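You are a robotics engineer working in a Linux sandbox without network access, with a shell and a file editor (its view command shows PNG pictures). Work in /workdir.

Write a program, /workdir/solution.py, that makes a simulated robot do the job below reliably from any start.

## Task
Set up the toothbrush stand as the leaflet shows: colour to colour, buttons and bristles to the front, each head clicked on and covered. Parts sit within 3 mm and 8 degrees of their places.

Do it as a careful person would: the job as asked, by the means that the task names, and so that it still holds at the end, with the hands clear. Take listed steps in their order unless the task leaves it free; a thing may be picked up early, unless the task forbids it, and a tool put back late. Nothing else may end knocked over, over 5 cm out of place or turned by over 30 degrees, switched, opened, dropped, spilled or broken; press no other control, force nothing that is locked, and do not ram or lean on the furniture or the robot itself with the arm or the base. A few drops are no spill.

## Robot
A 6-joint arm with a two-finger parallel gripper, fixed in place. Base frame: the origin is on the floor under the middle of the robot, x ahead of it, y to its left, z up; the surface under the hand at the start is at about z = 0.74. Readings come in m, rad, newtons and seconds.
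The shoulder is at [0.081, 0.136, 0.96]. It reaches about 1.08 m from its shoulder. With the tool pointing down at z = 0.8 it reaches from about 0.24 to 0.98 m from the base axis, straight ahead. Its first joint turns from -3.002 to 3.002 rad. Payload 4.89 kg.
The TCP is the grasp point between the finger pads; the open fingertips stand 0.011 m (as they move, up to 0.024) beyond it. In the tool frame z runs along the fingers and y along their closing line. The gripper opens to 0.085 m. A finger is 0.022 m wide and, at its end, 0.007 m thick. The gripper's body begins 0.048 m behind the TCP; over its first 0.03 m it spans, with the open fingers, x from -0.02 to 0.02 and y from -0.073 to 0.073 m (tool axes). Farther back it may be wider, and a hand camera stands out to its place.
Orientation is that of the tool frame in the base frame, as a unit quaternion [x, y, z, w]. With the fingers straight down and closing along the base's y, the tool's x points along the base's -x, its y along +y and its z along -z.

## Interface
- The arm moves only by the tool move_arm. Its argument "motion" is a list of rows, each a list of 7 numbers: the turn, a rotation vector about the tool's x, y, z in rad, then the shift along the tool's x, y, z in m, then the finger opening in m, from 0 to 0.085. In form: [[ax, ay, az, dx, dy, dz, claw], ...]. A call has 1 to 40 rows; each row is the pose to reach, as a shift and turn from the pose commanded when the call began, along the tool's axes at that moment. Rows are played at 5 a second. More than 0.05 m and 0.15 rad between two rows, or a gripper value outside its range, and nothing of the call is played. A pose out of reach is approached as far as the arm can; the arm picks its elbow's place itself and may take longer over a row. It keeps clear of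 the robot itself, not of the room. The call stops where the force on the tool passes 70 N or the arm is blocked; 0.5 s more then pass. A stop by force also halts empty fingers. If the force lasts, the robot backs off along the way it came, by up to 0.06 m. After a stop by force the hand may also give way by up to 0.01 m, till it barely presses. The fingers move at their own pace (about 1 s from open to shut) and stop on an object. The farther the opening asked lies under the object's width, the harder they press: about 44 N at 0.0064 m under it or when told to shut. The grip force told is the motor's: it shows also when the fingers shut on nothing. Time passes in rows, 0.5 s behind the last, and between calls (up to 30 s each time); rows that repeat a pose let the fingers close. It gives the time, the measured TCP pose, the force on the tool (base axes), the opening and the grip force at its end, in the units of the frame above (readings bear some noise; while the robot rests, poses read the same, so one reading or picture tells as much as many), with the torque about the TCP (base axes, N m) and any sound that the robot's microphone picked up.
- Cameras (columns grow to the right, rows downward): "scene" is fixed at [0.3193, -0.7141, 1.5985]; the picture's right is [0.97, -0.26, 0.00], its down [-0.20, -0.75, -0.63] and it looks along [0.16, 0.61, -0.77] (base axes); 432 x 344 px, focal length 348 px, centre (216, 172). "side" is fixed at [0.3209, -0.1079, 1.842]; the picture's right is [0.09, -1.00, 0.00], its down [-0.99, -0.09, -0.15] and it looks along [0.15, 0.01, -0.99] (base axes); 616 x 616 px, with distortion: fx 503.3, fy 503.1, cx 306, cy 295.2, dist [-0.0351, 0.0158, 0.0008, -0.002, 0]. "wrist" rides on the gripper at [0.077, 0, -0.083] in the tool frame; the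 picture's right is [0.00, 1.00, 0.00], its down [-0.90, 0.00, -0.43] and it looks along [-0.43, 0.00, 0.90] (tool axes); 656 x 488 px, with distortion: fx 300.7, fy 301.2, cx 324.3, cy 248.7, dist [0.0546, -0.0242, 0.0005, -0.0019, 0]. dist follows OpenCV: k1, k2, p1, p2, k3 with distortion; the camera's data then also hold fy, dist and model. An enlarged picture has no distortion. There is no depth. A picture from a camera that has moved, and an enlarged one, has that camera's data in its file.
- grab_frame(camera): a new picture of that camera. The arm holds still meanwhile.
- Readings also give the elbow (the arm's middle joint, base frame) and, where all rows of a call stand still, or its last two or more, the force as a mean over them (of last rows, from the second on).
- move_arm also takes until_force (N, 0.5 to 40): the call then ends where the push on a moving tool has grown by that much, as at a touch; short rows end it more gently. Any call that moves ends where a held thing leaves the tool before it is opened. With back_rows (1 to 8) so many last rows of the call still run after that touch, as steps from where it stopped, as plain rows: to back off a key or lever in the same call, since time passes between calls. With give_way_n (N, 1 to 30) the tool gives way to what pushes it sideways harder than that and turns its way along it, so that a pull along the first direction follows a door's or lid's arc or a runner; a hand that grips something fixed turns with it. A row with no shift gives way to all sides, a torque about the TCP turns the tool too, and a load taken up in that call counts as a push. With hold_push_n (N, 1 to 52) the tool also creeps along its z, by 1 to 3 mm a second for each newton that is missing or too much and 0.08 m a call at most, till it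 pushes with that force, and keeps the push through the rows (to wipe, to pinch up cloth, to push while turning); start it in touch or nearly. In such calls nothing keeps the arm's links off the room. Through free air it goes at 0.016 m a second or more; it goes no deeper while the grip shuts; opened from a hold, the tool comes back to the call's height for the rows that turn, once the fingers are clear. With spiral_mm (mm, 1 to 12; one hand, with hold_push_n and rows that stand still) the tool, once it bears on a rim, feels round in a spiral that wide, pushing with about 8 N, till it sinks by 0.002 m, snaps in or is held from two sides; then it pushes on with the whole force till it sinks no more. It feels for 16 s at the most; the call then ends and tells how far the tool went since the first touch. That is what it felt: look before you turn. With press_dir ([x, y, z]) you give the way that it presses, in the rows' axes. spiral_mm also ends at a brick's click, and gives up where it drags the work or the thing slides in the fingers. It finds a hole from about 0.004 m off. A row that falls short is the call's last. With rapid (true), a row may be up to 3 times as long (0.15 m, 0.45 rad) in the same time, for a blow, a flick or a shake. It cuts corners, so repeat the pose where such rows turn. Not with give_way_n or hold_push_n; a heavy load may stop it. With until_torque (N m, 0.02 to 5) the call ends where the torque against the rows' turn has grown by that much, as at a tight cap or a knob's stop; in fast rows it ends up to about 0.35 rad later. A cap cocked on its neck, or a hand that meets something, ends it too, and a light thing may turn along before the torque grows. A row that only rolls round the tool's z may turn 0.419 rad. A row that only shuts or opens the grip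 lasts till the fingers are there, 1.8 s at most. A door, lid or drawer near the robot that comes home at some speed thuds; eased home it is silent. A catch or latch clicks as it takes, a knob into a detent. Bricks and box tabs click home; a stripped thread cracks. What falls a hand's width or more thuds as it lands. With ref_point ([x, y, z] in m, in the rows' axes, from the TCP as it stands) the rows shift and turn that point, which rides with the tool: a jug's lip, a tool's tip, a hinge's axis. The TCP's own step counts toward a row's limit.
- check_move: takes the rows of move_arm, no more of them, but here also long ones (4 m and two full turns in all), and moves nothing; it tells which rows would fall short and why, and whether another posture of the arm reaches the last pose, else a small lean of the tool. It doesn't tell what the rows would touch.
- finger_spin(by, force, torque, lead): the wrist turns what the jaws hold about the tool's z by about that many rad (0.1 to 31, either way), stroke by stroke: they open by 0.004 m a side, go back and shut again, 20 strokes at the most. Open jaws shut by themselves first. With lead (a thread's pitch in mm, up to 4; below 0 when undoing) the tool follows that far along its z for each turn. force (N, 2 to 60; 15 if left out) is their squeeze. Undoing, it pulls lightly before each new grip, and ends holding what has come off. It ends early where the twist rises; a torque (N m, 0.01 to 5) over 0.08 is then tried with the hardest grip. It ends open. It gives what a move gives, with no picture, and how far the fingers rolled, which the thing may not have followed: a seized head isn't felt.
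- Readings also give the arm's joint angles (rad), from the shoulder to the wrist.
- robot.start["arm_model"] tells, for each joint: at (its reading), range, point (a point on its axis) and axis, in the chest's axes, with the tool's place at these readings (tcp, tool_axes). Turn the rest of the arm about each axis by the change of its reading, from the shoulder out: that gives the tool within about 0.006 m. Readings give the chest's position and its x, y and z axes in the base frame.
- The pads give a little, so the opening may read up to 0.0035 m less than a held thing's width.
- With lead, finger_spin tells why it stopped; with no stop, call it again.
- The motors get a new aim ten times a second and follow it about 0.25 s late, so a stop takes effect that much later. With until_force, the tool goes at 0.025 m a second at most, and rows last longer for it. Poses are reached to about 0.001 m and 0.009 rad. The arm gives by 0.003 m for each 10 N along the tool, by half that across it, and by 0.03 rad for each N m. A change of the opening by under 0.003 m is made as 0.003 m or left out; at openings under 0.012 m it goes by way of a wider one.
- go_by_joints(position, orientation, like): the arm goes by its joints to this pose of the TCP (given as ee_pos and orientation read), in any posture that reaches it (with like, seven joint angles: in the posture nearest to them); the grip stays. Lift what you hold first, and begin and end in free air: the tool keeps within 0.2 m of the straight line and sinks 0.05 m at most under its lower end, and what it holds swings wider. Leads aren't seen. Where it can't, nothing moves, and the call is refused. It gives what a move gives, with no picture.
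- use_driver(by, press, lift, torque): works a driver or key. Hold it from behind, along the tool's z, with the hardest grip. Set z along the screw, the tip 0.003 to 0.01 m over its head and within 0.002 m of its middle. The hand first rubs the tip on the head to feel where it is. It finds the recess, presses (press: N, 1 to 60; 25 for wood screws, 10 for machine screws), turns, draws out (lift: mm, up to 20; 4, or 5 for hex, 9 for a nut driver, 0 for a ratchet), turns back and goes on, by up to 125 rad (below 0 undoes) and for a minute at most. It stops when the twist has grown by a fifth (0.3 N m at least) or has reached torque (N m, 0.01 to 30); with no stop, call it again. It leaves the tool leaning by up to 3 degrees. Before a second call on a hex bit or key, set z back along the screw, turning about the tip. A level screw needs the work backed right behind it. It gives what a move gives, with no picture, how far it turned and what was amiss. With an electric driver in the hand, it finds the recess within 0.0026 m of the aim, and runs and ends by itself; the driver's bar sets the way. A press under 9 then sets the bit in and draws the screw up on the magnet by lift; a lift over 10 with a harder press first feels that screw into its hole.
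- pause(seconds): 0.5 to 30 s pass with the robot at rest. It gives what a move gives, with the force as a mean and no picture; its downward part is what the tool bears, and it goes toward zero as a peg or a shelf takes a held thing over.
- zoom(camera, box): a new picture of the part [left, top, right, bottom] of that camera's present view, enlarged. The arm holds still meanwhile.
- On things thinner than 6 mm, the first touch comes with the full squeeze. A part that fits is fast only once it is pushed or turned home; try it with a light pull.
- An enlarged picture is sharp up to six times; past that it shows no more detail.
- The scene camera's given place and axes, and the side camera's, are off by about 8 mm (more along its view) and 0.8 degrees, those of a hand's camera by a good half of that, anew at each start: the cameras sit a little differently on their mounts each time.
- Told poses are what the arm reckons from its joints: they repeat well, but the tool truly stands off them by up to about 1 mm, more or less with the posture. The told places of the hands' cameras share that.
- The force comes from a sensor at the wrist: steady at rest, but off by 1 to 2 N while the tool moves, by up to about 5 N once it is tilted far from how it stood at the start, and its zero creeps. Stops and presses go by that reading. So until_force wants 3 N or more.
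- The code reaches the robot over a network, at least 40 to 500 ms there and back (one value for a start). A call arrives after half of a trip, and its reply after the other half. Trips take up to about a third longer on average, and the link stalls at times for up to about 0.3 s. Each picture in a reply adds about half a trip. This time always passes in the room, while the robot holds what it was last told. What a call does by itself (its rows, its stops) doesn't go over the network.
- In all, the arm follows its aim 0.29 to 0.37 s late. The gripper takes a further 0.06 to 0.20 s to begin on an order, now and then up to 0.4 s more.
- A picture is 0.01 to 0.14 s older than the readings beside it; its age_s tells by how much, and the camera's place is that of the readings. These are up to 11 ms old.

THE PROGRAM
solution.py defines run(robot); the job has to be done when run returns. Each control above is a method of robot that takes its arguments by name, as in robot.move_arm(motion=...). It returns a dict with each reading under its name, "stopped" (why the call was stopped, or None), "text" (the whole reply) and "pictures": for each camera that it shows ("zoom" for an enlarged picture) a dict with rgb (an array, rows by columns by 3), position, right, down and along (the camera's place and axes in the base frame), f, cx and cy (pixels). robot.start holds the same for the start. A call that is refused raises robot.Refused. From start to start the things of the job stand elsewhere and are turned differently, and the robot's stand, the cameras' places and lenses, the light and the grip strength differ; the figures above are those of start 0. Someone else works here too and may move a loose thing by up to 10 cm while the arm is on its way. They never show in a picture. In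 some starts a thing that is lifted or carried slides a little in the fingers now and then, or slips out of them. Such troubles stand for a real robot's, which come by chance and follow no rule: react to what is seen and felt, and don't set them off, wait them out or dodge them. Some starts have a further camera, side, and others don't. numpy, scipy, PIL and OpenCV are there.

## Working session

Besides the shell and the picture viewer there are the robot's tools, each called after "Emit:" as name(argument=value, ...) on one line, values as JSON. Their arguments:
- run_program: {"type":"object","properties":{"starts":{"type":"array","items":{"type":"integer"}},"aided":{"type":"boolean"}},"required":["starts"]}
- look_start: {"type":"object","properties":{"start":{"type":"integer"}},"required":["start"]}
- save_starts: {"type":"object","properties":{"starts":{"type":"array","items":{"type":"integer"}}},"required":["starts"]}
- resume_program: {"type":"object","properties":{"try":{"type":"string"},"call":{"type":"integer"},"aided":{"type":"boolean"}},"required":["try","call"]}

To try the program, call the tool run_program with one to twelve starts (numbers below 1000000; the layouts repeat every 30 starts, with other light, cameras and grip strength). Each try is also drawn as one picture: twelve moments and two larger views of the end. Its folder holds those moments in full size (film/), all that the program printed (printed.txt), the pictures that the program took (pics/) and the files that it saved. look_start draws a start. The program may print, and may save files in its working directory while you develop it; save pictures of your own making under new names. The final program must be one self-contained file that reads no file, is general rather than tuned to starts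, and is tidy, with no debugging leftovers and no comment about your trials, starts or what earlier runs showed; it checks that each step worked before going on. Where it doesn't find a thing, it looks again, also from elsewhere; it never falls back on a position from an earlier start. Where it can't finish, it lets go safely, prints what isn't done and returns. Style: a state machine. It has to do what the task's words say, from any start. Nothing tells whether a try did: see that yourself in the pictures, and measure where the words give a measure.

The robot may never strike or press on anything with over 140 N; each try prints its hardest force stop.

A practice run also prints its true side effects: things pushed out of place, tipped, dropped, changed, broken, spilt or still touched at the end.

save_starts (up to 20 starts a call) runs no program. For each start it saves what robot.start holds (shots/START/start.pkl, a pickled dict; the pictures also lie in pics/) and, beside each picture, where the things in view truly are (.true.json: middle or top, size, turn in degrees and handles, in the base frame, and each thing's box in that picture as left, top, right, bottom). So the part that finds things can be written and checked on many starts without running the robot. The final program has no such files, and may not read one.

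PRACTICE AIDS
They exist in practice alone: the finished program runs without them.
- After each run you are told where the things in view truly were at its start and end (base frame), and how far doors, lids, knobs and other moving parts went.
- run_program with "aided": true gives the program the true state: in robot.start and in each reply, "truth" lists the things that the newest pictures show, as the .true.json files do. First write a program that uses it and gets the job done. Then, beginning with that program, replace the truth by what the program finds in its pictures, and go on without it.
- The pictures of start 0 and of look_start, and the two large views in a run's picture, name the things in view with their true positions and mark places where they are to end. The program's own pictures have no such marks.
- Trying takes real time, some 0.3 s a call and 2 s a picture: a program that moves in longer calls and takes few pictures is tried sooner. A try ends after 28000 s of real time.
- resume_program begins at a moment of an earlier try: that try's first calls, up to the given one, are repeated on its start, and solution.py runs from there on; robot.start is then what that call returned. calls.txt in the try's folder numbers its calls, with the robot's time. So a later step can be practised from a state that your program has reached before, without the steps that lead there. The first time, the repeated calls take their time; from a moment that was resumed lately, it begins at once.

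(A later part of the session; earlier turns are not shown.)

Emit:
run_program(starts=[60,61,62,63,64,65,67,43], aided=true)

```text
start 60: the program ran to its end; ended at 716 s after 346 calls; force stops 0; side effects: none; picture: runs/026_start60/film.png
truly, at the start (base frame, m): toothbrush stand middle [0.543, -0.132, 0.754], turned -102.0 degrees; red toothbrush handle middle [0.398, 0.15, 0.818], turned -45.0 degrees; head cover middle [0.389, -0.216, 0.756], turned -54.0 degrees; yellow toothbrush handle middle [0.404, -0.028, 0.818], turned -137.0 degrees; head cover middle [0.512, -0.392, 0.756], turned -89.0 degrees; green toothbrush handle middle [0.496, 0.261, 0.818], turned -67.0 degrees; head cover middle [0.44, -0.311, 0.756], turned -91.0 degrees; blue toothbrush handle middle [0.493, 0.052, 0.818], turned -107.0 degrees; head cover middle [0.347, -0.439, 0.756], turned -84.0 degrees; rinse cup middle [0.396, 0.28, 0.779], turned -42.0 degrees; toothpaste tube middle [0.631, 0.109, 0.8], turned -4.0 degrees; floss pot middle [0.404, -0.135, 0.764], turned -158.0 degrees; rinse cup middle [0.51, -0.476, 0.779], turned 94.0 degrees; red brush head middle [0.702, -0.354, 0.786], turned -79.0 degrees; yellow brush head middle [0.685, -0.268, 0.786], turned -79.0 degrees; green brush head middle [0.71, -0.398, 0.786], turned -79.0 degrees
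truly, at the end (base frame, m): toothbrush stand middle [0.543, -0.132, 0.754], turned -102.0 degrees; red toothbrush handle middle [0.524, -0.042, 0.826], turned -101.0 degrees; head cover middle [0.525, -0.043, 0.942], turned -7.0 degrees; yellow toothbrush handle middle [0.513, -0.097, 0.826], turned -102.0 degrees; head cover middle [0.503, -0.152, 0.941], turned -42.0 degrees; green toothbrush handle middle [0.502, -0.152, 0.826], turned -102.0 degrees; head cover middle [0.515, -0.097, 0.941], turned -148.0 degrees; blue toothbrush handle middle [0.49, -0.207, 0.826], turned -103.0 degrees; head cover middle [0.492, -0.207, 0.941], turned -36.0 degrees; rinse cup middle [0.555, -0.224, 0.787], turned -96.0 degrees; toothpaste tube middle [0.578, -0.113, 0.808], turned -102.0 degrees; floss pot middle [0.567, -0.163, 0.772], turned 160.0 degrees; rinse cup middle [0.591, -0.052, 0.787], turned 127.0 degrees; red brush head middle [0.524, -0.042, 0.919], turned -102.0 degrees; yellow brush head middle [0.513, -0.097, 0.919], turned -102.0 degrees; green brush head middle [0.502, -0.152, 0.919], turned -101.0 degrees
The stand is set up.
pictures 112 real 847 s

start 61: the program ran to its end; ended at 816 s after 356 calls; force stops 0; side effects: none; picture: runs/026_start61/film.png
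truly, at the start (base frame, m): toothbrush stand middle [0.677, -0.154, 0.754], turned -89.0 degrees; red toothbrush handle middle [0.696, 0.137, 0.818], turned -88.0 degrees; head cover middle [0.526, -0.283, 0.756], turned -62.0 degrees; yellow toothbrush handle middle [0.526, -0.027, 0.818], turned -73.0 degrees; head cover middle [0.593, -0.359, 0.756], turned 117.0 degrees; green toothbrush handle middle [0.591, 0.193, 0.818], turned -81.0 degrees; head cover middle [0.629, -0.508, 0.756], turned -59.0 degrees; blue toothbrush handle middle [0.647, 0.1, 0.818], turned -107.0 degrees; head cover middle [0.503, -0.488, 0.756], turned -52.0 degrees; rinse cup middle [0.699, 0.228, 0.779], turned -129.0 degrees; toothpaste tube middle [0.807, 0.009, 0.8], turned -92.0 degrees; floss pot middle [0.622, -0.429, 0.764], turned -78.0 degrees; rinse cup middle [0.546, -0.145, 0.779], turned -43.0 degrees; red brush head middle [0.747, -0.472, 0.786], turned -58.0 degrees; yellow brush head middle [0.7, -0.398, 0.786], turned -58.0 degrees; green brush head middle [0.771, -0.509, 0.786], turned -58.0 degrees
truly, at the end (base frame, m): toothbrush stand middle [0.677, -0.154, 0.754], turned -89.0 degrees; red toothbrush handle middle [0.639, -0.07, 0.826], turned -90.0 degrees; head cover middle [0.64, -0.07, 0.941], turned 59.0 degrees; yellow toothbrush handle middle [0.639, -0.126, 0.826], turned -89.0 degrees; head cover middle [0.641, -0.126, 0.941], turned 163.0 degrees; green toothbrush handle middle [0.64, -0.183, 0.826], turned -89.0 degrees; head cover middle [0.642, -0.183, 0.941], turned -13.0 degrees; blue toothbrush handle middle [0.641, -0.238, 0.826], turned -90.0 degrees; head cover middle [0.643, -0.238, 0.941], turned -37.0 degrees; rinse cup middle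 [0.708, -0.241, 0.787], turned 156.0 degrees; toothpaste tube middle [0.706, -0.128, 0.808], turned -89.0 degrees; floss pot middle [0.707, -0.179, 0.772], turned -107.0 degrees; rinse cup middle [0.706, -0.066, 0.787], turned -27.0 degrees; red brush head middle [0.639, -0.07, 0.919], turned -88.0 degrees; yellow brush head middle [0.639, -0.126, 0.919], turned -89.0 degrees; green brush head middle [0.64, -0.183, 0.919], turned -89.0 degrees
The stand is set up.
pictures 118 real 929 s

start 62: the program ran to its end; ended at 683 s after 377 calls; force stops 0; side effects: none; picture: runs/026_start62/film.png
truly, at the start (base frame, m): toothbrush stand middle [0.601, -0.036, 0.754], turned 147.0 degrees; red toothbrush handle middle [0.582, 0.206, 0.818], turned -88.0 degrees; head cover middle [0.46, -0.236, 0.756], turned -87.0 degrees; yellow toothbrush handle middle [0.667, 0.131, 0.818], turned -127.0 degrees; head cover middle [0.405, -0.223, 0.756], turned -26.0 degrees; green toothbrush handle middle [0.638, 0.311, 0.818], turned -29.0 degrees; head cover middle [0.469, -0.325, 0.756], turned 92.0 degrees; blue toothbrush handle middle [0.439, 0.17, 0.818], turned -106.0 degrees; head cover middle [0.478, -0.414, 0.756], turned -60.0 degrees; rinse cup middle [0.817, 0.196, 0.779], turned -145.0 degrees; toothpaste tube middle [0.56, 0.28, 0.8], turned 26.0 degrees; floss pot middle [0.749, -0.226, 0.764], turned -25.0 degrees; rinse cup middle [0.638, -0.42, 0.779], turned 168.0 degrees; red brush head middle [0.626, -0.285, 0.786], turned -79.0 degrees; yellow brush head middle [0.609, -0.199, 0.786], turned -79.0 degrees; green brush head middle [0.635, -0.329, 0.786], turned -79.0 degrees
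truly, at the end (base frame, m): toothbrush stand middle [0.601, -0.036, 0.754], turned 147.0 degrees; red toothbrush handle middle [0.692, -0.051, 0.826], turned 146.0 degrees; head cover middle [0.692, -0.052, 0.941], turned -180.0 degrees; yellow toothbrush handle middle [0.645, -0.02, 0.826], turned 146.0 degrees; head cover middle [0.644, -0.022, 0.941], turned 61.0 degrees; green toothbrush handle middle [0.599, 0.011, 0.826], turned 147.0 degrees; head cover middle [0.598, 0.009, 0.942], turned 178.0 degrees; blue toothbrush handle middle [0.552, 0.041, 0.826], turned 144.0 degrees; head cover middle [0.551, 0.039, 0.941], turned 102.0 degrees; rinse cup middle [0.659, -0.109, 0.787], turned -164.0 degrees; toothpaste tube middle [0.606, -0.075, 0.808], turned -34.0 degrees; floss pot middle [0.564, -0.047, 0.772], turned -13.0 degrees; rinse cup middle [0.511, -0.012, 0.787], turned -167.0 degrees; red brush head middle [0.692, -0.051, 0.919], turned 148.0 degrees; yellow brush head middle [0.645, -0.02, 0.919], turned 149.0 degrees; green brush head middle [0.599, 0.011, 0.919], turned 148.0 degrees
grasp: the fingers didn't shut on the cover
The stand is set up.
pictures 120 real 823 s

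start 63: the program ran to its end; ended at 730 s after 372 calls; force stops 0; side effects: none; picture: runs/026_start63/film.png
truly, at the start (base frame, m): toothbrush stand middle [0.587, -0.121, 0.754], turned -85.0 degrees; red toothbrush handle middle [0.433, 0.028, 0.818], turned -80.0 degrees; head cover middle [0.403, -0.269, 0.756], turned 174.0 degrees; yellow toothbrush handle middle [0.635, 0.128, 0.818], turned -88.0 degrees; head cover middle [0.53, -0.374, 0.756], turned -74.0 degrees; green toothbrush handle middle [0.586, 0.095, 0.818], turned -29.0 degrees; head cover middle [0.566, -0.435, 0.756], turned -102.0 degrees; blue toothbrush handle middle [0.424, 0.116, 0.818], turned -78.0 degrees; head cover middle [0.475, -0.356, 0.756], turned -142.0 degrees; rinse cup middle [0.762, 0.262, 0.779], turned -115.0 degrees; toothpaste tube middle [0.476, 0.212, 0.8], turned -108.0 degrees; floss pot middle [0.387, -0.39, 0.764], turned 133.0 degrees; rinse cup middle [0.533, -0.514, 0.779], turned 51.0 degrees; red brush head middle [0.626, -0.43, 0.786], turned -96.0 degrees; yellow brush head middle [0.636, -0.343, 0.786], turned -96.0 degrees; green brush head middle [0.622, -0.474, 0.786], turned -96.0 degrees
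truly, at the end (base frame, m): toothbrush stand middle [0.587, -0.121, 0.754], turned -85.0 degrees; red toothbrush handle middle [0.544, -0.041, 0.826], turned -84.0 degrees; head cover middle [0.545, -0.041, 0.941], turned -106.0 degrees; yellow toothbrush handle middle [0.548, -0.097, 0.826], turned -90.0 degrees; head cover middle [0.549, -0.097, 0.941], turned -24.0 degrees; green toothbrush handle middle [0.553, -0.153, 0.826], turned -85.0 degrees; head cover middle [0.559, -0.209, 0.941], turned -52.0 degrees; blue toothbrush handle middle [0.558, -0.209, 0.826], turned -86.0 degrees; head cover middle [0.555, -0.152, 0.942], turned -122.0 degrees; rinse cup middle [0.625, -0.206, 0.787], turned -170.0 degrees; toothpaste tube middle [0.615, -0.093, 0.808], turned -86.0 degrees; floss pot middle [0.619, -0.143, 0.772], turned 121.0 degrees; rinse cup middle [0.61, -0.031, 0.787], turned 100.0 degrees; red brush head middle [0.544, -0.041, 0.919], turned -85.0 degrees; yellow brush head middle [0.548, -0.097, 0.919], turned -84.0 degrees; green brush head middle [0.553, -0.153, 0.919], turned -84.0 degrees
verify: the green handle is off by 0.4 mm and 5 degrees
verify: the blue handle is off by 0.6 mm and 5 degrees
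The stand is set up.
pictures 122 real 861 s

start 64: the program ran to its end; ended at 1400 s after 716 calls; force stops 0; side effects: none; picture: runs/026_start64/film.png
truly, at the start (base frame, m): toothbrush stand middle [0.697, -0.12, 0.754], turned -86.0 degrees; red toothbrush handle middle [0.591, 0.153, 0.818], turned -68.0 degrees; head cover middle [0.645, -0.3, 0.756], turned 97.0 degrees; yellow toothbrush handle middle [0.746, 0.104, 0.818], turned -147.0 degrees; head cover middle [0.511, -0.329, 0.756], turned -90.0 degrees; green toothbrush handle middle [0.704, 0.171, 0.818], turned -36.0 degrees; head cover middle [0.634, -0.357, 0.756], turned -98.0 degrees; blue toothbrush handle middle [0.622, 0.062, 0.818], turned -101.0 degrees; head cover middle [0.596, -0.499, 0.756], turned -105.0 degrees; rinse cup middle [0.542, -0.152, 0.779], turned -129.0 degrees; toothpaste tube middle [0.708, 0.328, 0.8], turned 133.0 degrees; floss pot middle [0.81, -0.259, 0.764], turned 20.0 degrees; rinse cup middle [0.813, -0.427, 0.779], turned -138.0 degrees; red brush head middle [0.738, -0.427, 0.786], turned -89.0 degrees; yellow brush head middle [0.736, -0.339, 0.786], turned -89.0 degrees; green brush head middle [0.739, -0.471, 0.786], turned -89.0 degrees
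truly, at the end (base frame, m): toothbrush stand middle [0.697, -0.12, 0.754], turned -86.0 degrees; red toothbrush handle middle [0.655, -0.039, 0.826], turned -85.0 degrees; head cover middle [0.656, -0.039, 0.941], turned 150.0 degrees; yellow toothbrush handle middle [0.659, -0.095, 0.826], turned -86.0 degrees; head cover middle [0.664, -0.151, 0.941], turned -41.0 degrees; green toothbrush handle middle [0.662, -0.151, 0.826], turned -86.0 degrees; head cover middle [0.66, -0.095, 0.941], turned -64.0 degrees; blue toothbrush handle middle [0.666, -0.206, 0.826], turned -87.0 degrees; head cover middle [0.636, -0.376, 0.753], turned -28.0 degrees; rinse cup middle [0.721, -0.031, 0.787], turned -111.0 degrees; toothpaste tube middle [0.726, -0.093, 0.808], turned 94.0 degrees; floss pot middle [0.728, -0.144, 0.772], turned -21.0 degrees; rinse cup middle [0.732, -0.206, 0.787], turned -119.0 degrees; red brush head middle [0.655, -0.039, 0.919], turned -85.0 degrees; yellow brush head middle [0.659, -0.095, 0.919], turned -85.0 degrees; green brush head middle [0.662, -0.151, 0.919], turned -85.0 degrees
carry: the arm was stopped (stopped in row 9: the held thing left the tool; the commanded pose is now the measured one)
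grasp: the fingers met something on the way to the cover
survey: the arm was stopped (it fell short)
grasp: the fingers met something on the way to the cover
survey: the arm was stopped (it fell short)
grasp: the fingers met something on the way to the cover
survey: the arm was stopped (it fell short)
grasp: the fingers met something on the way to the cover
survey: the arm was stopped (it fell short)
grasp: the fingers met something on the way to the cover
survey: the arm was stopped (it fell short)
grasp: the fingers met something on the way to the cover
survey: the arm was stopped (it fell short)
grasp: the fingers met something on the way to the cover
survey: the arm was stopped (it fell short)
grasp: the fingers met something on the way to the cover
survey: the arm was stopped (it fell short)
grasp: the fingers met something on the way to the cover
survey: the arm was stopped (it fell short)
grasp: the fingers met something on the way to the cover
survey: the arm was stopped (it fell short)
grasp: the fingers met something on the way to the cover
survey: the arm was stopped (it fell short)
Not done: cover on the blue head
pictures 267 real 1447 s

start 65: the program ran to its end; ended at 1022 s after 525 calls; force stops 0; side effects: none; picture: runs/026_start65/film.png
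truly, at the start (base frame, m): toothbrush stand middle [0.599, -0.03, 0.754], turned -90.0 degrees; red toothbrush handle middle [0.633, 0.216, 0.818], turned -67.0 degrees; head cover middle [0.467, -0.221, 0.756], turned -100.0 degrees; yellow toothbrush handle middle [0.662, 0.154, 0.818], turned -117.0 degrees; head cover middle [0.522, -0.262, 0.756], turned -35.0 degrees; green toothbrush handle middle [0.636, 0.29, 0.818], turned -50.0 degrees; head cover middle [0.524, -0.341, 0.756], turned -77.0 degrees; blue toothbrush handle middle [0.48, 0.103, 0.818], turned -72.0 degrees; head cover middle [0.46, -0.334, 0.756], turned -112.0 degrees; rinse cup middle [0.591, 0.378, 0.779], turned 134.0 degrees; toothpaste tube middle [0.721, -0.04, 0.8], turned 114.0 degrees; floss pot middle [0.572, -0.419, 0.764], turned 69.0 degrees; rinse cup middle [0.42, -0.064, 0.779], turned 49.0 degrees; red brush head middle [0.649, -0.292, 0.786], turned -116.0 degrees; yellow brush head middle [0.688, -0.213, 0.786], turned -116.0 degrees; green brush head middle [0.629, -0.331, 0.786], turned -116.0 degrees
truly, at the end (base frame, m): toothbrush stand middle [0.599, -0.03, 0.754], turned -90.0 degrees; red toothbrush handle middle [0.562, 0.054, 0.826], turned -89.0 degrees; head cover middle [0.563, 0.055, 0.942], turned -54.0 degrees; yellow toothbrush handle middle [0.563, -0.002, 0.826], turned -88.0 degrees; head cover middle [0.564, -0.002, 0.941], turned 70.0 degrees; green toothbrush handle middle [0.562, -0.059, 0.826], turned -90.0 degrees; head cover middle [0.564, -0.059, 0.942], turned -31.0 degrees; blue toothbrush handle middle [0.563, -0.114, 0.826], turned -89.0 degrees; head cover middle [0.565, -0.114, 0.941], turned -52.0 degrees; rinse cup middle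 [0.63, -0.117, 0.787], turned 50.0 degrees; toothpaste tube middle [0.629, -0.004, 0.808], turned 90.0 degrees; floss pot middle [0.629, -0.054, 0.772], turned -64.0 degrees; rinse cup middle [0.628, 0.059, 0.787], turned 64.0 degrees; red brush head middle [0.562, 0.054, 0.919], turned -89.0 degrees; yellow brush head middle [0.563, -0.002, 0.919], turned -88.0 degrees; green brush head middle [0.562, -0.059, 0.919], turned -89.0 degrees
carry: the arm was stopped (stopped in row 9: the held thing left the tool; the commanded pose is now the measured one)
aim: the green handle doesn't sit well in the fingers
set_down: the spot for the green handle isn't free
set_down: the spot for the green handle isn't free
set_down: the spot for the green handle isn't free
set_down: the spot for the green handle isn't free
set_down: the spot for the green handle isn't free
set_down: the spot for the green handle isn't free
set_down: the spot for the green handle isn't free
set_down: the spot for the green handle isn't free
set_down: the spot for the green handle isn't free
set_down: the spot for the green handle isn't free
set_down: the spot for the green handle isn't free
set_down: the spot for the green handle isn't free
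set_down: the spot for the green handle isn't free
set_down: the spot for the green handle isn't free
set_down: the spot for the green handle isn't free
set_down: the spot for the green handle isn't free
set_down: the spot for the green handle isn't free
set_down: the spot for the green handle isn't free
set_down: the spot for the green handle isn't free
set_down: the spot for the green handle isn't free
set_down: the spot for the green handle isn't free
set_down: the spot for the green handle isn't free
set_down: the spot for the green handle isn't free
set_down: the spot for the green handle isn't free
set_down: the spot for the green handle isn't free
set_down: the spot for the green handle isn't free
set_down: the spot for the green handle isn't free
set_down: the spot for the green handle isn't free
set_down: the spot for the green handle isn't free
set_down: the arm was stopped (stopped in row 5: the held thing left the tool; the commanded pose is now the measured one)
carry: the arm was stopped (stopped in row 14: the held thing left the tool; the commanded pose is now the measured one)
The stand is set up.
pictures 188 real 1166 s

start 67: the program ran to its end; ended at 829 s after 370 calls; force stops 0; side effects: none; picture: runs/026_start67/film.png
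truly, at the start (base frame, m): toothbrush stand middle [0.617, -0.09, 0.754], turned 108.0 degrees; red toothbrush handle middle [0.466, 0.171, 0.818], turned -84.0 degrees; head cover middle [0.503, -0.295, 0.756], turned -66.0 degrees; yellow toothbrush handle middle [0.602, 0.127, 0.818], turned -135.0 degrees; head cover middle [0.494, -0.35, 0.756], turned -112.0 degrees; green toothbrush handle middle [0.487, 0.239, 0.818], turned -59.0 degrees; head cover middle [0.488, -0.411, 0.756], turned -70.0 degrees; blue toothbrush handle middle [0.448, 0.071, 0.818], turned -103.0 degrees; head cover middle [0.482, -0.501, 0.756], turned -112.0 degrees; rinse cup middle [0.429, -0.023, 0.779], turned -143.0 degrees; toothpaste tube middle [0.809, 0.16, 0.8], turned 45.0 degrees; floss pot middle [0.563, -0.496, 0.764], turned 104.0 degrees; rinse cup middle [0.79, -0.116, 0.779], turned 26.0 degrees; red brush head middle [0.586, -0.385, 0.786], turned -80.0 degrees; yellow brush head middle [0.571, -0.298, 0.786], turned -80.0 degrees; green brush head middle [0.593, -0.428, 0.786], turned -80.0 degrees
truly, at the end (base frame, m): toothbrush stand middle [0.617, -0.09, 0.754], turned 108.0 degrees; red toothbrush handle middle [0.678, -0.159, 0.826], turned 107.0 degrees; head cover middle [0.677, -0.16, 0.941], turned 27.0 degrees; yellow toothbrush handle middle [0.661, -0.106, 0.826], turned 108.0 degrees; head cover middle [0.66, -0.106, 0.941], turned -35.0 degrees; green toothbrush handle middle [0.644, -0.052, 0.826], turned 108.0 degrees; head cover middle [0.644, -0.053, 0.941], turned 23.0 degrees; blue toothbrush handle middle [0.627, 0.001, 0.826], turned 107.0 degrees; head cover middle [0.626, 0.0, 0.941], turned -19.0 degrees; rinse cup middle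 [0.562, -0.015, 0.787], turned -125.0 degrees; toothpaste tube middle [0.596, -0.123, 0.808], turned -72.0 degrees; floss pot middle [0.581, -0.076, 0.772], turned 107.0 degrees; rinse cup middle [0.615, -0.183, 0.787], turned 13.0 degrees; red brush head middle [0.678, -0.159, 0.919], turned 108.0 degrees; yellow brush head middle [0.661, -0.106, 0.919], turned 109.0 degrees; green brush head middle [0.644, -0.052, 0.919], turned 108.0 degrees
The stand is set up.
pictures 115 real 933 s

start 43: the program ran to its end; ended at 794 s after 412 calls; force stops 0; side effects: none; picture: runs/026_start43/film.png
truly, at the start (base frame, m): toothbrush stand middle [0.67, 0.003, 0.754], turned -93.0 degrees; red toothbrush handle middle [0.613, 0.271, 0.818], turned -94.0 degrees; head cover middle [0.566, -0.197, 0.756], turned 21.0 degrees; yellow toothbrush handle middle [0.814, 0.203, 0.818], turned -144.0 degrees; head cover middle [0.682, -0.183, 0.756], turned -76.0 degrees; green toothbrush handle middle [0.756, 0.34, 0.818], turned -56.0 degrees; head cover middle [0.617, -0.275, 0.756], turned -121.0 degrees; blue toothbrush handle middle [0.559, 0.101, 0.818], turned -79.0 degrees; head cover middle [0.624, -0.406, 0.756], turned -97.0 degrees; rinse cup middle [0.902, -0.017, 0.779], turned -60.0 degrees; toothpaste tube middle [0.819, 0.003, 0.8], turned 21.0 degrees; floss pot middle [0.826, -0.438, 0.764], turned -100.0 degrees; rinse cup middle [0.698, -0.255, 0.779], turned 135.0 degrees; red brush head middle [0.791, -0.287, 0.786], turned -86.0 degrees; yellow brush head middle [0.784, -0.199, 0.786], turned -86.0 degrees; green brush head middle [0.794, -0.331, 0.786], turned -86.0 degrees
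truly, at the end (base frame, m): toothbrush stand middle [0.67, 0.003, 0.754], turned -93.0 degrees; red toothbrush handle middle [0.637, 0.089, 0.826], turned -93.0 degrees; head cover middle [0.631, -0.08, 0.941], turned 77.0 degrees; yellow toothbrush handle middle [0.635, 0.033, 0.826], turned -93.0 degrees; head cover middle [0.639, 0.089, 0.941], turned -108.0 degrees; green toothbrush handle middle [0.631, -0.024, 0.826], turned -92.0 degrees; head cover middle [0.636, 0.033, 0.941], turned -64.0 degrees; blue toothbrush handle middle [0.629, -0.08, 0.826], turned -93.0 degrees; head cover middle [0.633, -0.024, 0.941], turned -39.0 degrees; rinse cup middle [0.704, 0.089, 0.787], turned -48.0 degrees; toothpaste tube middle [0.701, 0.026, 0.808], turned -93.0 degrees; floss pot middle [0.699, -0.024, 0.772], turned -134.0 degrees; rinse cup middle [0.696, -0.086, 0.787], turned 148.0 degrees; red brush head middle [0.637, 0.089, 0.919], turned -92.0 degrees; yellow brush head middle [0.635, 0.033, 0.919], turned -92.0 degrees; green brush head middle [0.631, -0.024, 0.919], turned -93.0 degrees
carry: the arm was stopped (stopped in row 8: the held thing left the tool; the commanded pose is now the measured one)
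grasp: the fingers didn't shut on the cover
The stand is set up.
pictures 137 real 914 s
```

```bash
cd /workdir && ls runs | grep 026 | tr '\n' ' '; n=$(grep -n "TROUBLE CARRY" runs/026_start64/dbg.txt | head -1 | cut -d: -f1); sed -n "$((n-6)),$((n+85))p" runs/026_start64/dbg.txt | grep -vE "there\?" | cut -c1-230 | awk '!/play.*w 0.08[45]/ || /short|stopped/'
```

```text
026_start43 026_start60 026_start61 026_start62 026_start63 026_start64 026_start65 026_start67 [331]    play 8 {'until_force': 5} [ 0.5963 -0.4994  0.7699] e [ 0.  -0.2  0.2] F [0.8, 0.1, -0.3] w 0.0372 g 0.2000  
[332]    play 2  [ 0.5963 -0.4993  0.77  ] e [ 0.  -0.1  0.3] F [0.8, 0.0, 0.4] w 0.0252 g 22.1000  
[333]    play 3  [ 0.5965 -0.4994  0.7848] e [ 0.2 -0.2  0.1] F [0.6, 0.7, -0.4] w 0.0252 g 23.1000  
[333] == CARRY cover on the blue head t 604.5000
[333]    low [3, 3, 3, 3, 3, 3, 3, 3, 13, 18, 20, 24, 24, 25, 25]
[334]    play 17  [ 0.6452 -0.3389  0.87  ] e [ -20.7 -131.6 -148. ] F [0.6, -0.3, -0.5] w 0.0212 g 0.0000 stopped in row 9: the held thing left the tool; th 
[334] !! TROUBLE CARRY the arm was stopped (stopped in row 9: the held thing left the tool; the commanded pose is now the measured one)
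[334] == RECOVER cover on the blue head t 607.4000
[335]    play 2  [ 0.6452 -0.339   0.87  ] e [ 0.  -0.1  0. ] F [0.8, -0.2, -0.5] w 0.0184 g 0.1000  
[336]    play 2  [ 0.6452 -0.339   0.87  ] e [ 0.  -0.1  0. ] F [0.7, -0.2, -0.5] w 0.0372 g 0.1000  
[336] == SURVEY cover on the blue head t 610.0000
[337]    play 5  [ 0.6453 -0.3389  0.9987] e [ 0.1  0.  -0.1] F [0.4, 0.3, -0.6] w 0.0372 g 0.1000  
[339]    TRUE head cover [ 0.636 -0.376  0.753] -28.0000 {'tilt': 90, 'foot_top_z': [0.736, 0.77]}
[351]    stand stays? 0.6486 395 0.0015
[351]    read cover (0.96, [0.636, -0.376, 0.753], 90) (0.74, [0.635, -0.374, 0.757], 0)
[351] == CHOOSE cover on the blue head t 630.1000
[351] == EXAMINE cover on the blue head t 630.1000
[355]    examine cover lean 0 yaw 0 [ 0.6344 -0.3697  0.7571] share 0.2236 55 colour 0.6418
[355]    examine cover lean 90 yaw -9 [ 0.6359 -0.3766  0.7531] share 0.4669 120 colour 0.7766
[355]    examine cover lean 90 yaw 152 [ 0.6361 -0.3757  0.7535] share 0.8624 282 colour 0.8692
[355]    examine cover lean 90 yaw -178 [ 0.6355 -0.3749  0.753 ] share 0.3373 112 colour 0.7382
[355]    examine cover lean 91 yaw -28 [ 0.6352 -0.3775  0.7535] share 0.8203 210 colour 0.8352
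[355]    examine cover lean 180 yaw 0 [ 0.6385 -0.3724  0.7569] share 0.3299 128 colour 0.6258
[355] == INSPECT cover on the blue head t 642.4000
[355] == APPROACH cover on the blue head t 642.4000
[355]    plan 0.0160 aside az -118.2750 tilt 30.0000
[356]    play 20  [ 0.636  -0.3781  0.9991] e [-0.1  0.3  0.2] F [1.1, 0.3, -0.1] w 0.0368 g 0.1000  
[357]    play 10  [ 0.6393 -0.3688  0.9798] e [-0.3  0.4 -0. ] F [1.6, 0.3, 1.2] w 0.0368 g 0.1000  
[358] == GRASP cover on the blue head t 651.5000
[359]    play 14 {'until_force': 6} [ 0.64   -0.3691  0.7986] e [ 0.4  0.1 -0.4] F [1.4, 0.5, 1.4] w 0.0368 g 0.1000  
[360]    play 7 {'until_force': 5} [ 0.6423 -0.3714  0.7779] e [ 2.7 -2.2  8.4] F [0.9, 0.5, 0.7] w 0.0368 g 0.0000  
[360] !! TROUBLE GRASP the fingers met something on the way to the cover
[360] == RECOVER cover on the blue head t 662.1000
[360] == SURVEY cover on the blue head t 662.1000
[361]    play 7  [ 0.6422 -0.3709  0.9743] e [-0.1  0.5 -8.6] F [1.4, 0.6, 0.8] w 0.0368 g 0.0000  
[361] !! TROUBLE SURVEY the arm was stopped (it fell short)
[361] == RECOVER cover on the blue head t 664.3000
[361] == SURVEY cover on the blue head t 664.3000
[362]    play 2  [ 0.6424 -0.3709  0.9825] e [0.2 0.  0.4] F [1.1, 0.7, 0.7] w 0.0368 g 0.0000  
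[386]    stand stays? 0.7571 558 0.0011
[386]    read cover (0.96, [0.636, -0.376, 0.753], 90) (0.77, [0.64, -0.373, 0.757], 180)
[386] == CHOOSE cover on the blue head t 699.6000
[386] == EXAMINE cover on the blue head t 699.6000
[390]    examine cover lean 0 yaw 0 [ 0.6348 -0.37    0.7571] share 0.2114 52 colour 0.6821
[390]    examine cover lean 90 yaw -10 [ 0.6352 -0.3767  0.7532] share 0.4457 115 colour 0.7819
[390]    examine cover lean 90 yaw 152 [ 0.6361 -0.3757  0.7535] share 0.8716 285 colour 0.8775
[390]    examine cover lean 89 yaw 172 [ 0.6353 -0.3745  0.7525] share 0.3650 119 colour 0.7648
[390]    examine cover lean 89 yaw -28 [ 0.6359 -0.3761  0.7532] share 0.6172 158 colour 0.8676
[390]    examine cover lean 180 yaw 0 [ 0.6383 -0.3726  0.7569] share 0.2912 113 colour 0.6293
[390] == INSPECT cover on the blue head t 712.2000
[390] == APPROACH cover on the blue head t 712.2000
[390]    plan 0.0160 aside az -118.2394 tilt 30.0000
[391]    play 20  [ 0.6357 -0.3782  0.999 ] e [-0.4  0.   0.1] F [0.8, -0.5, -0.2] w 0.0368 g 0.0000  
[392]    play 10  [ 0.6394 -0.3691  0.98  ] e [-0.2  0.   0.2] F [1.4, 0.1, 0.8] w 0.0368 g 0.1000  
[393] == GRASP cover on the blue head t 721.4000
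[394]    play 14 {'until_force': 6} [ 0.6392 -0.3689  0.7984] e [-0.4  0.2 -0.6] F [1.0, 0.2, 1.6] w 0.0368 g 0.0000  
[395]    play 7 {'until_force': 5} [ 0.6423 -0.3718  0.779 ] e [ 2.7 -2.7  9.6] F [1.6, 0.4, 1.3] w 0.0368 g 0.1000  
[395] !! TROUBLE GRASP the fingers met something on the way to the cover
[395] == RECOVER cover on the blue head t 731.9000
[395] == SURVEY cover on the blue head t 731.9000
[396]    play 7  [ 0.6434 -0.3719  0.9739] e [ 1.1 -0.1 -9.2] F [1.5, 0.2, 0.5] w 0.0368 g 0.1000  
[396] !! TROUBLE SURVEY the arm was stopped (it fell short)
[396] == RECOVER cover on the blue head t 734.1000
[396] == SURVEY cover on the blue head t 734.1000
[397]    play 2  [ 0.6435 -0.3719  0.9821] e [0.1 0.  0.2] F [1.6, -0.1, 0.4] w 0.0368 g 0.0000  
```

```bash
cd /workdir && n=$(grep -n "TROUBLE AIM" runs/026_start65/dbg.txt | head -1 | cut -d: -f1); grep -E "TROUBLE CARRY|TRUE.*tilt': [1-9][0-9]" runs/026_start65/dbg.txt | cut -c1-170; sed -n "$((n-22)),$((n+32))p" runs/026_start65/dbg.txt | grep -vE "there\?" | cut -c1-230
```

```text
[59] !! TROUBLE CARRY the arm was stopped (stopped in row 9: the held thing left the tool; the commanded pose is now the measured one)
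[178]    TRUE green toothbrush handle [ 0.554 -0.044  0.846] -82.0000 {'tilt': 19, 'foot_top_z': [0.766, 0.926]}
[180]    TRUE green toothbrush handle [0.536 0.256 0.868] -43.0000 {'tilt': 19, 'foot_top_z': [0.788, 0.947]}
[182]    TRUE green toothbrush handle [0.536 0.295 0.836] -42.0000 {'tilt': 19, 'foot_top_z': [0.756, 0.916]}
[184]    TRUE green toothbrush handle [0.535 0.328 0.836] -13.0000 {'tilt': 19, 'foot_top_z': [0.756, 0.916]}
[186]    TRUE green toothbrush handle [0.555 0.368 0.836] -13.0000 {'tilt': 19, 'foot_top_z': [0.756, 0.916]}
[188]    TRUE green toothbrush handle [0.575 0.408 0.836] -13.0000 {'tilt': 19, 'foot_top_z': [0.756, 0.916]}
[190]    TRUE green toothbrush handle [0.615 0.388 0.836] -13.0000 {'tilt': 19, 'foot_top_z': [0.756, 0.916]}
[192]    TRUE green toothbrush handle [0.615 0.427 0.836] -12.0000 {'tilt': 19, 'foot_top_z': [0.756, 0.916]}
[194]    TRUE green toothbrush handle [0.536 0.408 0.836] -12.0000 {'tilt': 19, 'foot_top_z': [0.756, 0.916]}
[196]    TRUE green toothbrush handle [0.536 0.448 0.836] -13.0000 {'tilt': 19, 'foot_top_z': [0.756, 0.916]}
[198]    TRUE green toothbrush handle [0.575 0.447 0.836] -13.0000 {'tilt': 19, 'foot_top_z': [0.756, 0.916]}
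[200]    TRUE green toothbrush handle [0.516 0.368 0.836] -13.0000 {'tilt': 19, 'foot_top_z': [0.756, 0.916]}
[202]    TRUE green toothbrush handle [0.496 0.328 0.836] -13.0000 {'tilt': 19, 'foot_top_z': [0.756, 0.916]}
[204]    TRUE green toothbrush handle [0.496 0.295 0.836] -42.0000 {'tilt': 19, 'foot_top_z': [0.756, 0.916]}
[206]    TRUE green toothbrush handle [0.497 0.256 0.95 ] -42.0000 {'tilt': 19, 'foot_top_z': [0.87, 1.03]}
[208]    TRUE green toothbrush handle [0.537 0.216 0.973] -42.0000 {'tilt': 19, 'foot_top_z': [0.893, 1.053]}
[210]    TRUE green toothbrush handle [0.737 0.235 0.836] -42.0000 {'tilt': 19, 'foot_top_z': [0.756, 0.916]}
[212]    TRUE green toothbrush handle [0.756 0.196 0.844] -42.0000 {'tilt': 18, 'foot_top_z': [0.764, 0.924]}
[214]    TRUE green toothbrush handle [0.776 0.236 0.836] -42.0000 {'tilt': 18, 'foot_top_z': [0.756, 0.916]}
[216]    TRUE green toothbrush handle [0.796 0.196 0.836] -43.0000 {'tilt': 19, 'foot_top_z': [0.756, 0.916]}
[218]    TRUE green toothbrush handle [0.756 0.156 0.902] -42.0000 {'tilt': 19, 'foot_top_z': [0.822, 0.982]}
[220]    TRUE green toothbrush handle [0.797 0.155 0.836] -42.0000 {'tilt': 18, 'foot_top_z': [0.756, 0.916]}
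[222]    TRUE green toothbrush handle [0.496 0.409 0.837] -12.0000 {'tilt': 18, 'foot_top_z': [0.757, 0.917]}
[224]    TRUE green toothbrush handle [0.496 0.449 0.836] -13.0000 {'tilt': 19, 'foot_top_z': [0.756, 0.916]}
[226]    TRUE green toothbrush handle [0.496 0.488 0.836] -13.0000 {'tilt': 18, 'foot_top_z': [0.756, 0.916]}
[228]    TRUE green toothbrush handle [0.536 0.488 0.836] -12.0000 {'tilt': 18, 'foot_top_z': [0.756, 0.916]}
[230]    TRUE green toothbrush handle [0.616 0.468 0.836] -12.0000 {'tilt': 18, 'foot_top_z': [0.756, 0.916]}
[232]    TRUE green toothbrush handle [0.656 0.469 0.836] -13.0000 {'tilt': 18, 'foot_top_z': [0.756, 0.916]}
[234]    TRUE green toothbrush handle [0.702 0.482 0.836] -72.0000 {'tilt': 18, 'foot_top_z': [0.756, 0.916]}
[236]    TRUE green toothbrush handle [0.576 0.489 0.835] -12.0000 {'tilt': 18, 'foot_top_z': [0.755, 0.915]}
[241]    TRUE green toothbrush handle [0.52  0.336 0.754] 18.0000 {'tilt': 90, 'foot_top_z': [0.735, 0.773]}
[286] !! TROUBLE CARRY the arm was stopped (stopped in row 14: the held thing left the tool; the commanded pose is now the measured one)
[167] == CHOOSE yellow handle t 346.5000
[167] == INSPECT green handle t 346.5000
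[168]    play 9  [0.5974 0.2737 0.9397] e [0.1 0.3 0.1] F [0.0, 0.9, 0.6] w 0.0376 g 0.1000  
[169]    locate green handle moved [0.1267 0.6256] at [0.6357 0.2908] yaw 0.0 share 0.7463 150 colour 0.6774
[169]    front -50.5809 0.7828 0.9688
[169] == APPROACH green handle t 349.5000
[169]    plan 0.1140  az 4.4191 tilt 15.0000
[170]    play 7  [0.6352 0.2908 0.9513] e [-0.5  0.  -0. ] F [0.2, -0.6, 0.3] w 0.0376 g 0.0000  
[172]    locate green handle moved [-0.2421 -0.0185] at [0.6355 0.2908] yaw -50.6 share 0.8239 117 colour 0.7709
[172] == GRASP green handle t 352.8000
[173]    play 3 {'until_force': 6} [0.6352 0.2904 0.9287] e [-0.3 -0.4  0.2] F [0.2, -0.1, 0.6] w 0.0376 g 0.1000  
[174]    play 16 {'until_force': 5} [0.6354 0.2905 0.8541] e [-0.1 -0.3  0.3] F [0.2, -0.2, 0.5] w 0.0376 g 0.1000  
[175]    play 2  [0.6355 0.2905 0.8543] e [ 0.1 -0.1  0.3] F [0.4, -0.3, 0.4] w 0.0275 g 33.5000  
[176]    play 3  [0.6353 0.2905 0.8683] e [-0.1 -0.1 -0.7] F [0.6, -0.2, -1.3] w 0.0275 g 33.7000  
[176] == CARRY green handle t 362.9000
[176]    low [3, 3, 3, 3, 3, 3, 3, 3, 3, 3, 3, 3, 3, 3, 3, 3, 3, 3, 3, 3, 3, 3, 11, 11, 11, 11, 11, 11, 6, 6, 6, 6, 6, 6, 6, 6]
[177]    play 31  [ 0.5614 -0.0578  0.9142] e [-1.  -0.  -1.1] F [-0.2, -1.7, -0.6] w 0.0240 g 19.8000  
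[177] == AIM green handle t 371.0000
[178]    TRUE green toothbrush handle [ 0.554 -0.044  0.846] -82.0000 {'tilt': 19, 'foot_top_z': [0.766, 0.926]}
[178]    held green handle | foot [ 0.2 -0.2  0.2] turn [-0.  -0.1] share 0.12 15 | foot [  0.1   0.6 -30.1] turn [-0.  -0.3] share 0.22 28 | foot [ 21.4  -0.1 -24.5] turn [  0.3 -11.1] share 0.31 34
[178] !! TROUBLE AIM the green handle doesn't sit well in the fingers
[178] == RECOVER green handle t 371.0000
[178] == SET_DOWN green handle t 371.0000
[178]    low False
[179]    play 15  [0.5494 0.2501 0.9358] e [-0.6  0.1  0.5] F [0.0, -0.7, -0.2] w 0.0240 g 19.8000  
[180]    TRUE green toothbrush handle [0.536 0.256 0.868] -43.0000 {'tilt': 19, 'foot_top_z': [0.788, 0.947]}
[180]    held green handle | foot [0. 0. 0.] turn [0. 0.] share 0.00 0 | foot [ -0.3   0.5 -29.8] turn [0.1 0.1] share 0.12 16 | foot [ 21.2  -0.7 -25.6] turn [  0.  -10.8] share 0.23 26
[180]    bare? 212 [0.   0.   0.39 0.   0.   0.   0.   0.06 0.54 1.  ]
[180] !! TROUBLE SET_DOWN the spot for the green handle isn't free
[180] == RECOVER green handle t 376.4000
[180] == SET_DOWN green handle t 376.4000
[180]    low False
[181]    play 3  [0.5499 0.2902 0.9041] e [-0.1  0.2 -0.2] F [0.5, -0.8, -0.5] w 0.0235 g 19.5000  
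[182]    TRUE green toothbrush handle [0.536 0.295 0.836] -42.0000 {'tilt': 19, 'foot_top_z': [0.756, 0.916]}
[182]    held green handle | foot [0. 0. 0.] turn [0. 0.] share 0.00 0 | foot [ -0.2   0.4 -30. ] turn [-0.  -0.2] share 0.14 18 | foot [ 21.7  -0.6 -26.1] turn [  0.1 -10.9] share 0.28 31
[182]    bare? 194 [0.   0.   0.44 0.   0.   0.   0.   0.05 0.5  1.  ]
[182] !! TROUBLE SET_DOWN the spot for the green handle isn't free
[182] == RECOVER green handle t 379.2000
[182] == SET_DOWN green handle t 379.2000
[182]    low False
[183]    play 6  [0.5499 0.3299 0.904 ] e [-0.1 -0.1 -0.3] F [0.3, -1.1, -0.1] w 0.0235 g 19.8000  
[184]    TRUE green toothbrush handle [0.535 0.328 0.836] -13.0000 {'tilt': 19, 'foot_top_z': [0.756, 0.916]}
[184]    held green handle | foot [-0.7  0.2 -0.2] turn [0.  0.3] share 0.10 12 | foot [  0.3   0.7 -30.1] turn [-0.  -0.5] share 0.14 18 | foot [ 21.5  -0.7 -25.7] turn [  0.  -10.9] share 0.28 30
[184]    bare? 192 [0.   0.01 0.36 0.   0.   0.   0.   0.05 0.59 1.  ]
[184] !! TROUBLE SET_DOWN the spot for the green handle isn't free
[184] == RECOVER green handle t 382.7000
[184] == SET_DOWN green handle t 382.7000
[184]    low False
[185]    play 3  [0.5698 0.3706 0.9042] e [-0.2  0.6 -0.1] F [0.5, -0.8, 0.1] w 0.0235 g 19.4000  
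[186]    TRUE green toothbrush handle [0.555 0.368 0.836] -13.0000 {'tilt': 19, 'foot_top_z': [0.756, 0.916]}
[186]    held green handle | foot [0. 0. 0.] turn [0. 0.] share 0.00 0 | foot [ -0.6   0.3 -29.7] turn [-0.  -0.1] share 0.07 9 | foot [ 21.9  -0.5 -26.6] turn [  0.1 -10.8] share 0.29 32
[186]    bare? 192 [0.   0.01 0.36 0.   0.   0.   0.   0.05 0.58 1.  ]
[186] !! TROUBLE SET_DOWN the spot for the green handle isn't free
```

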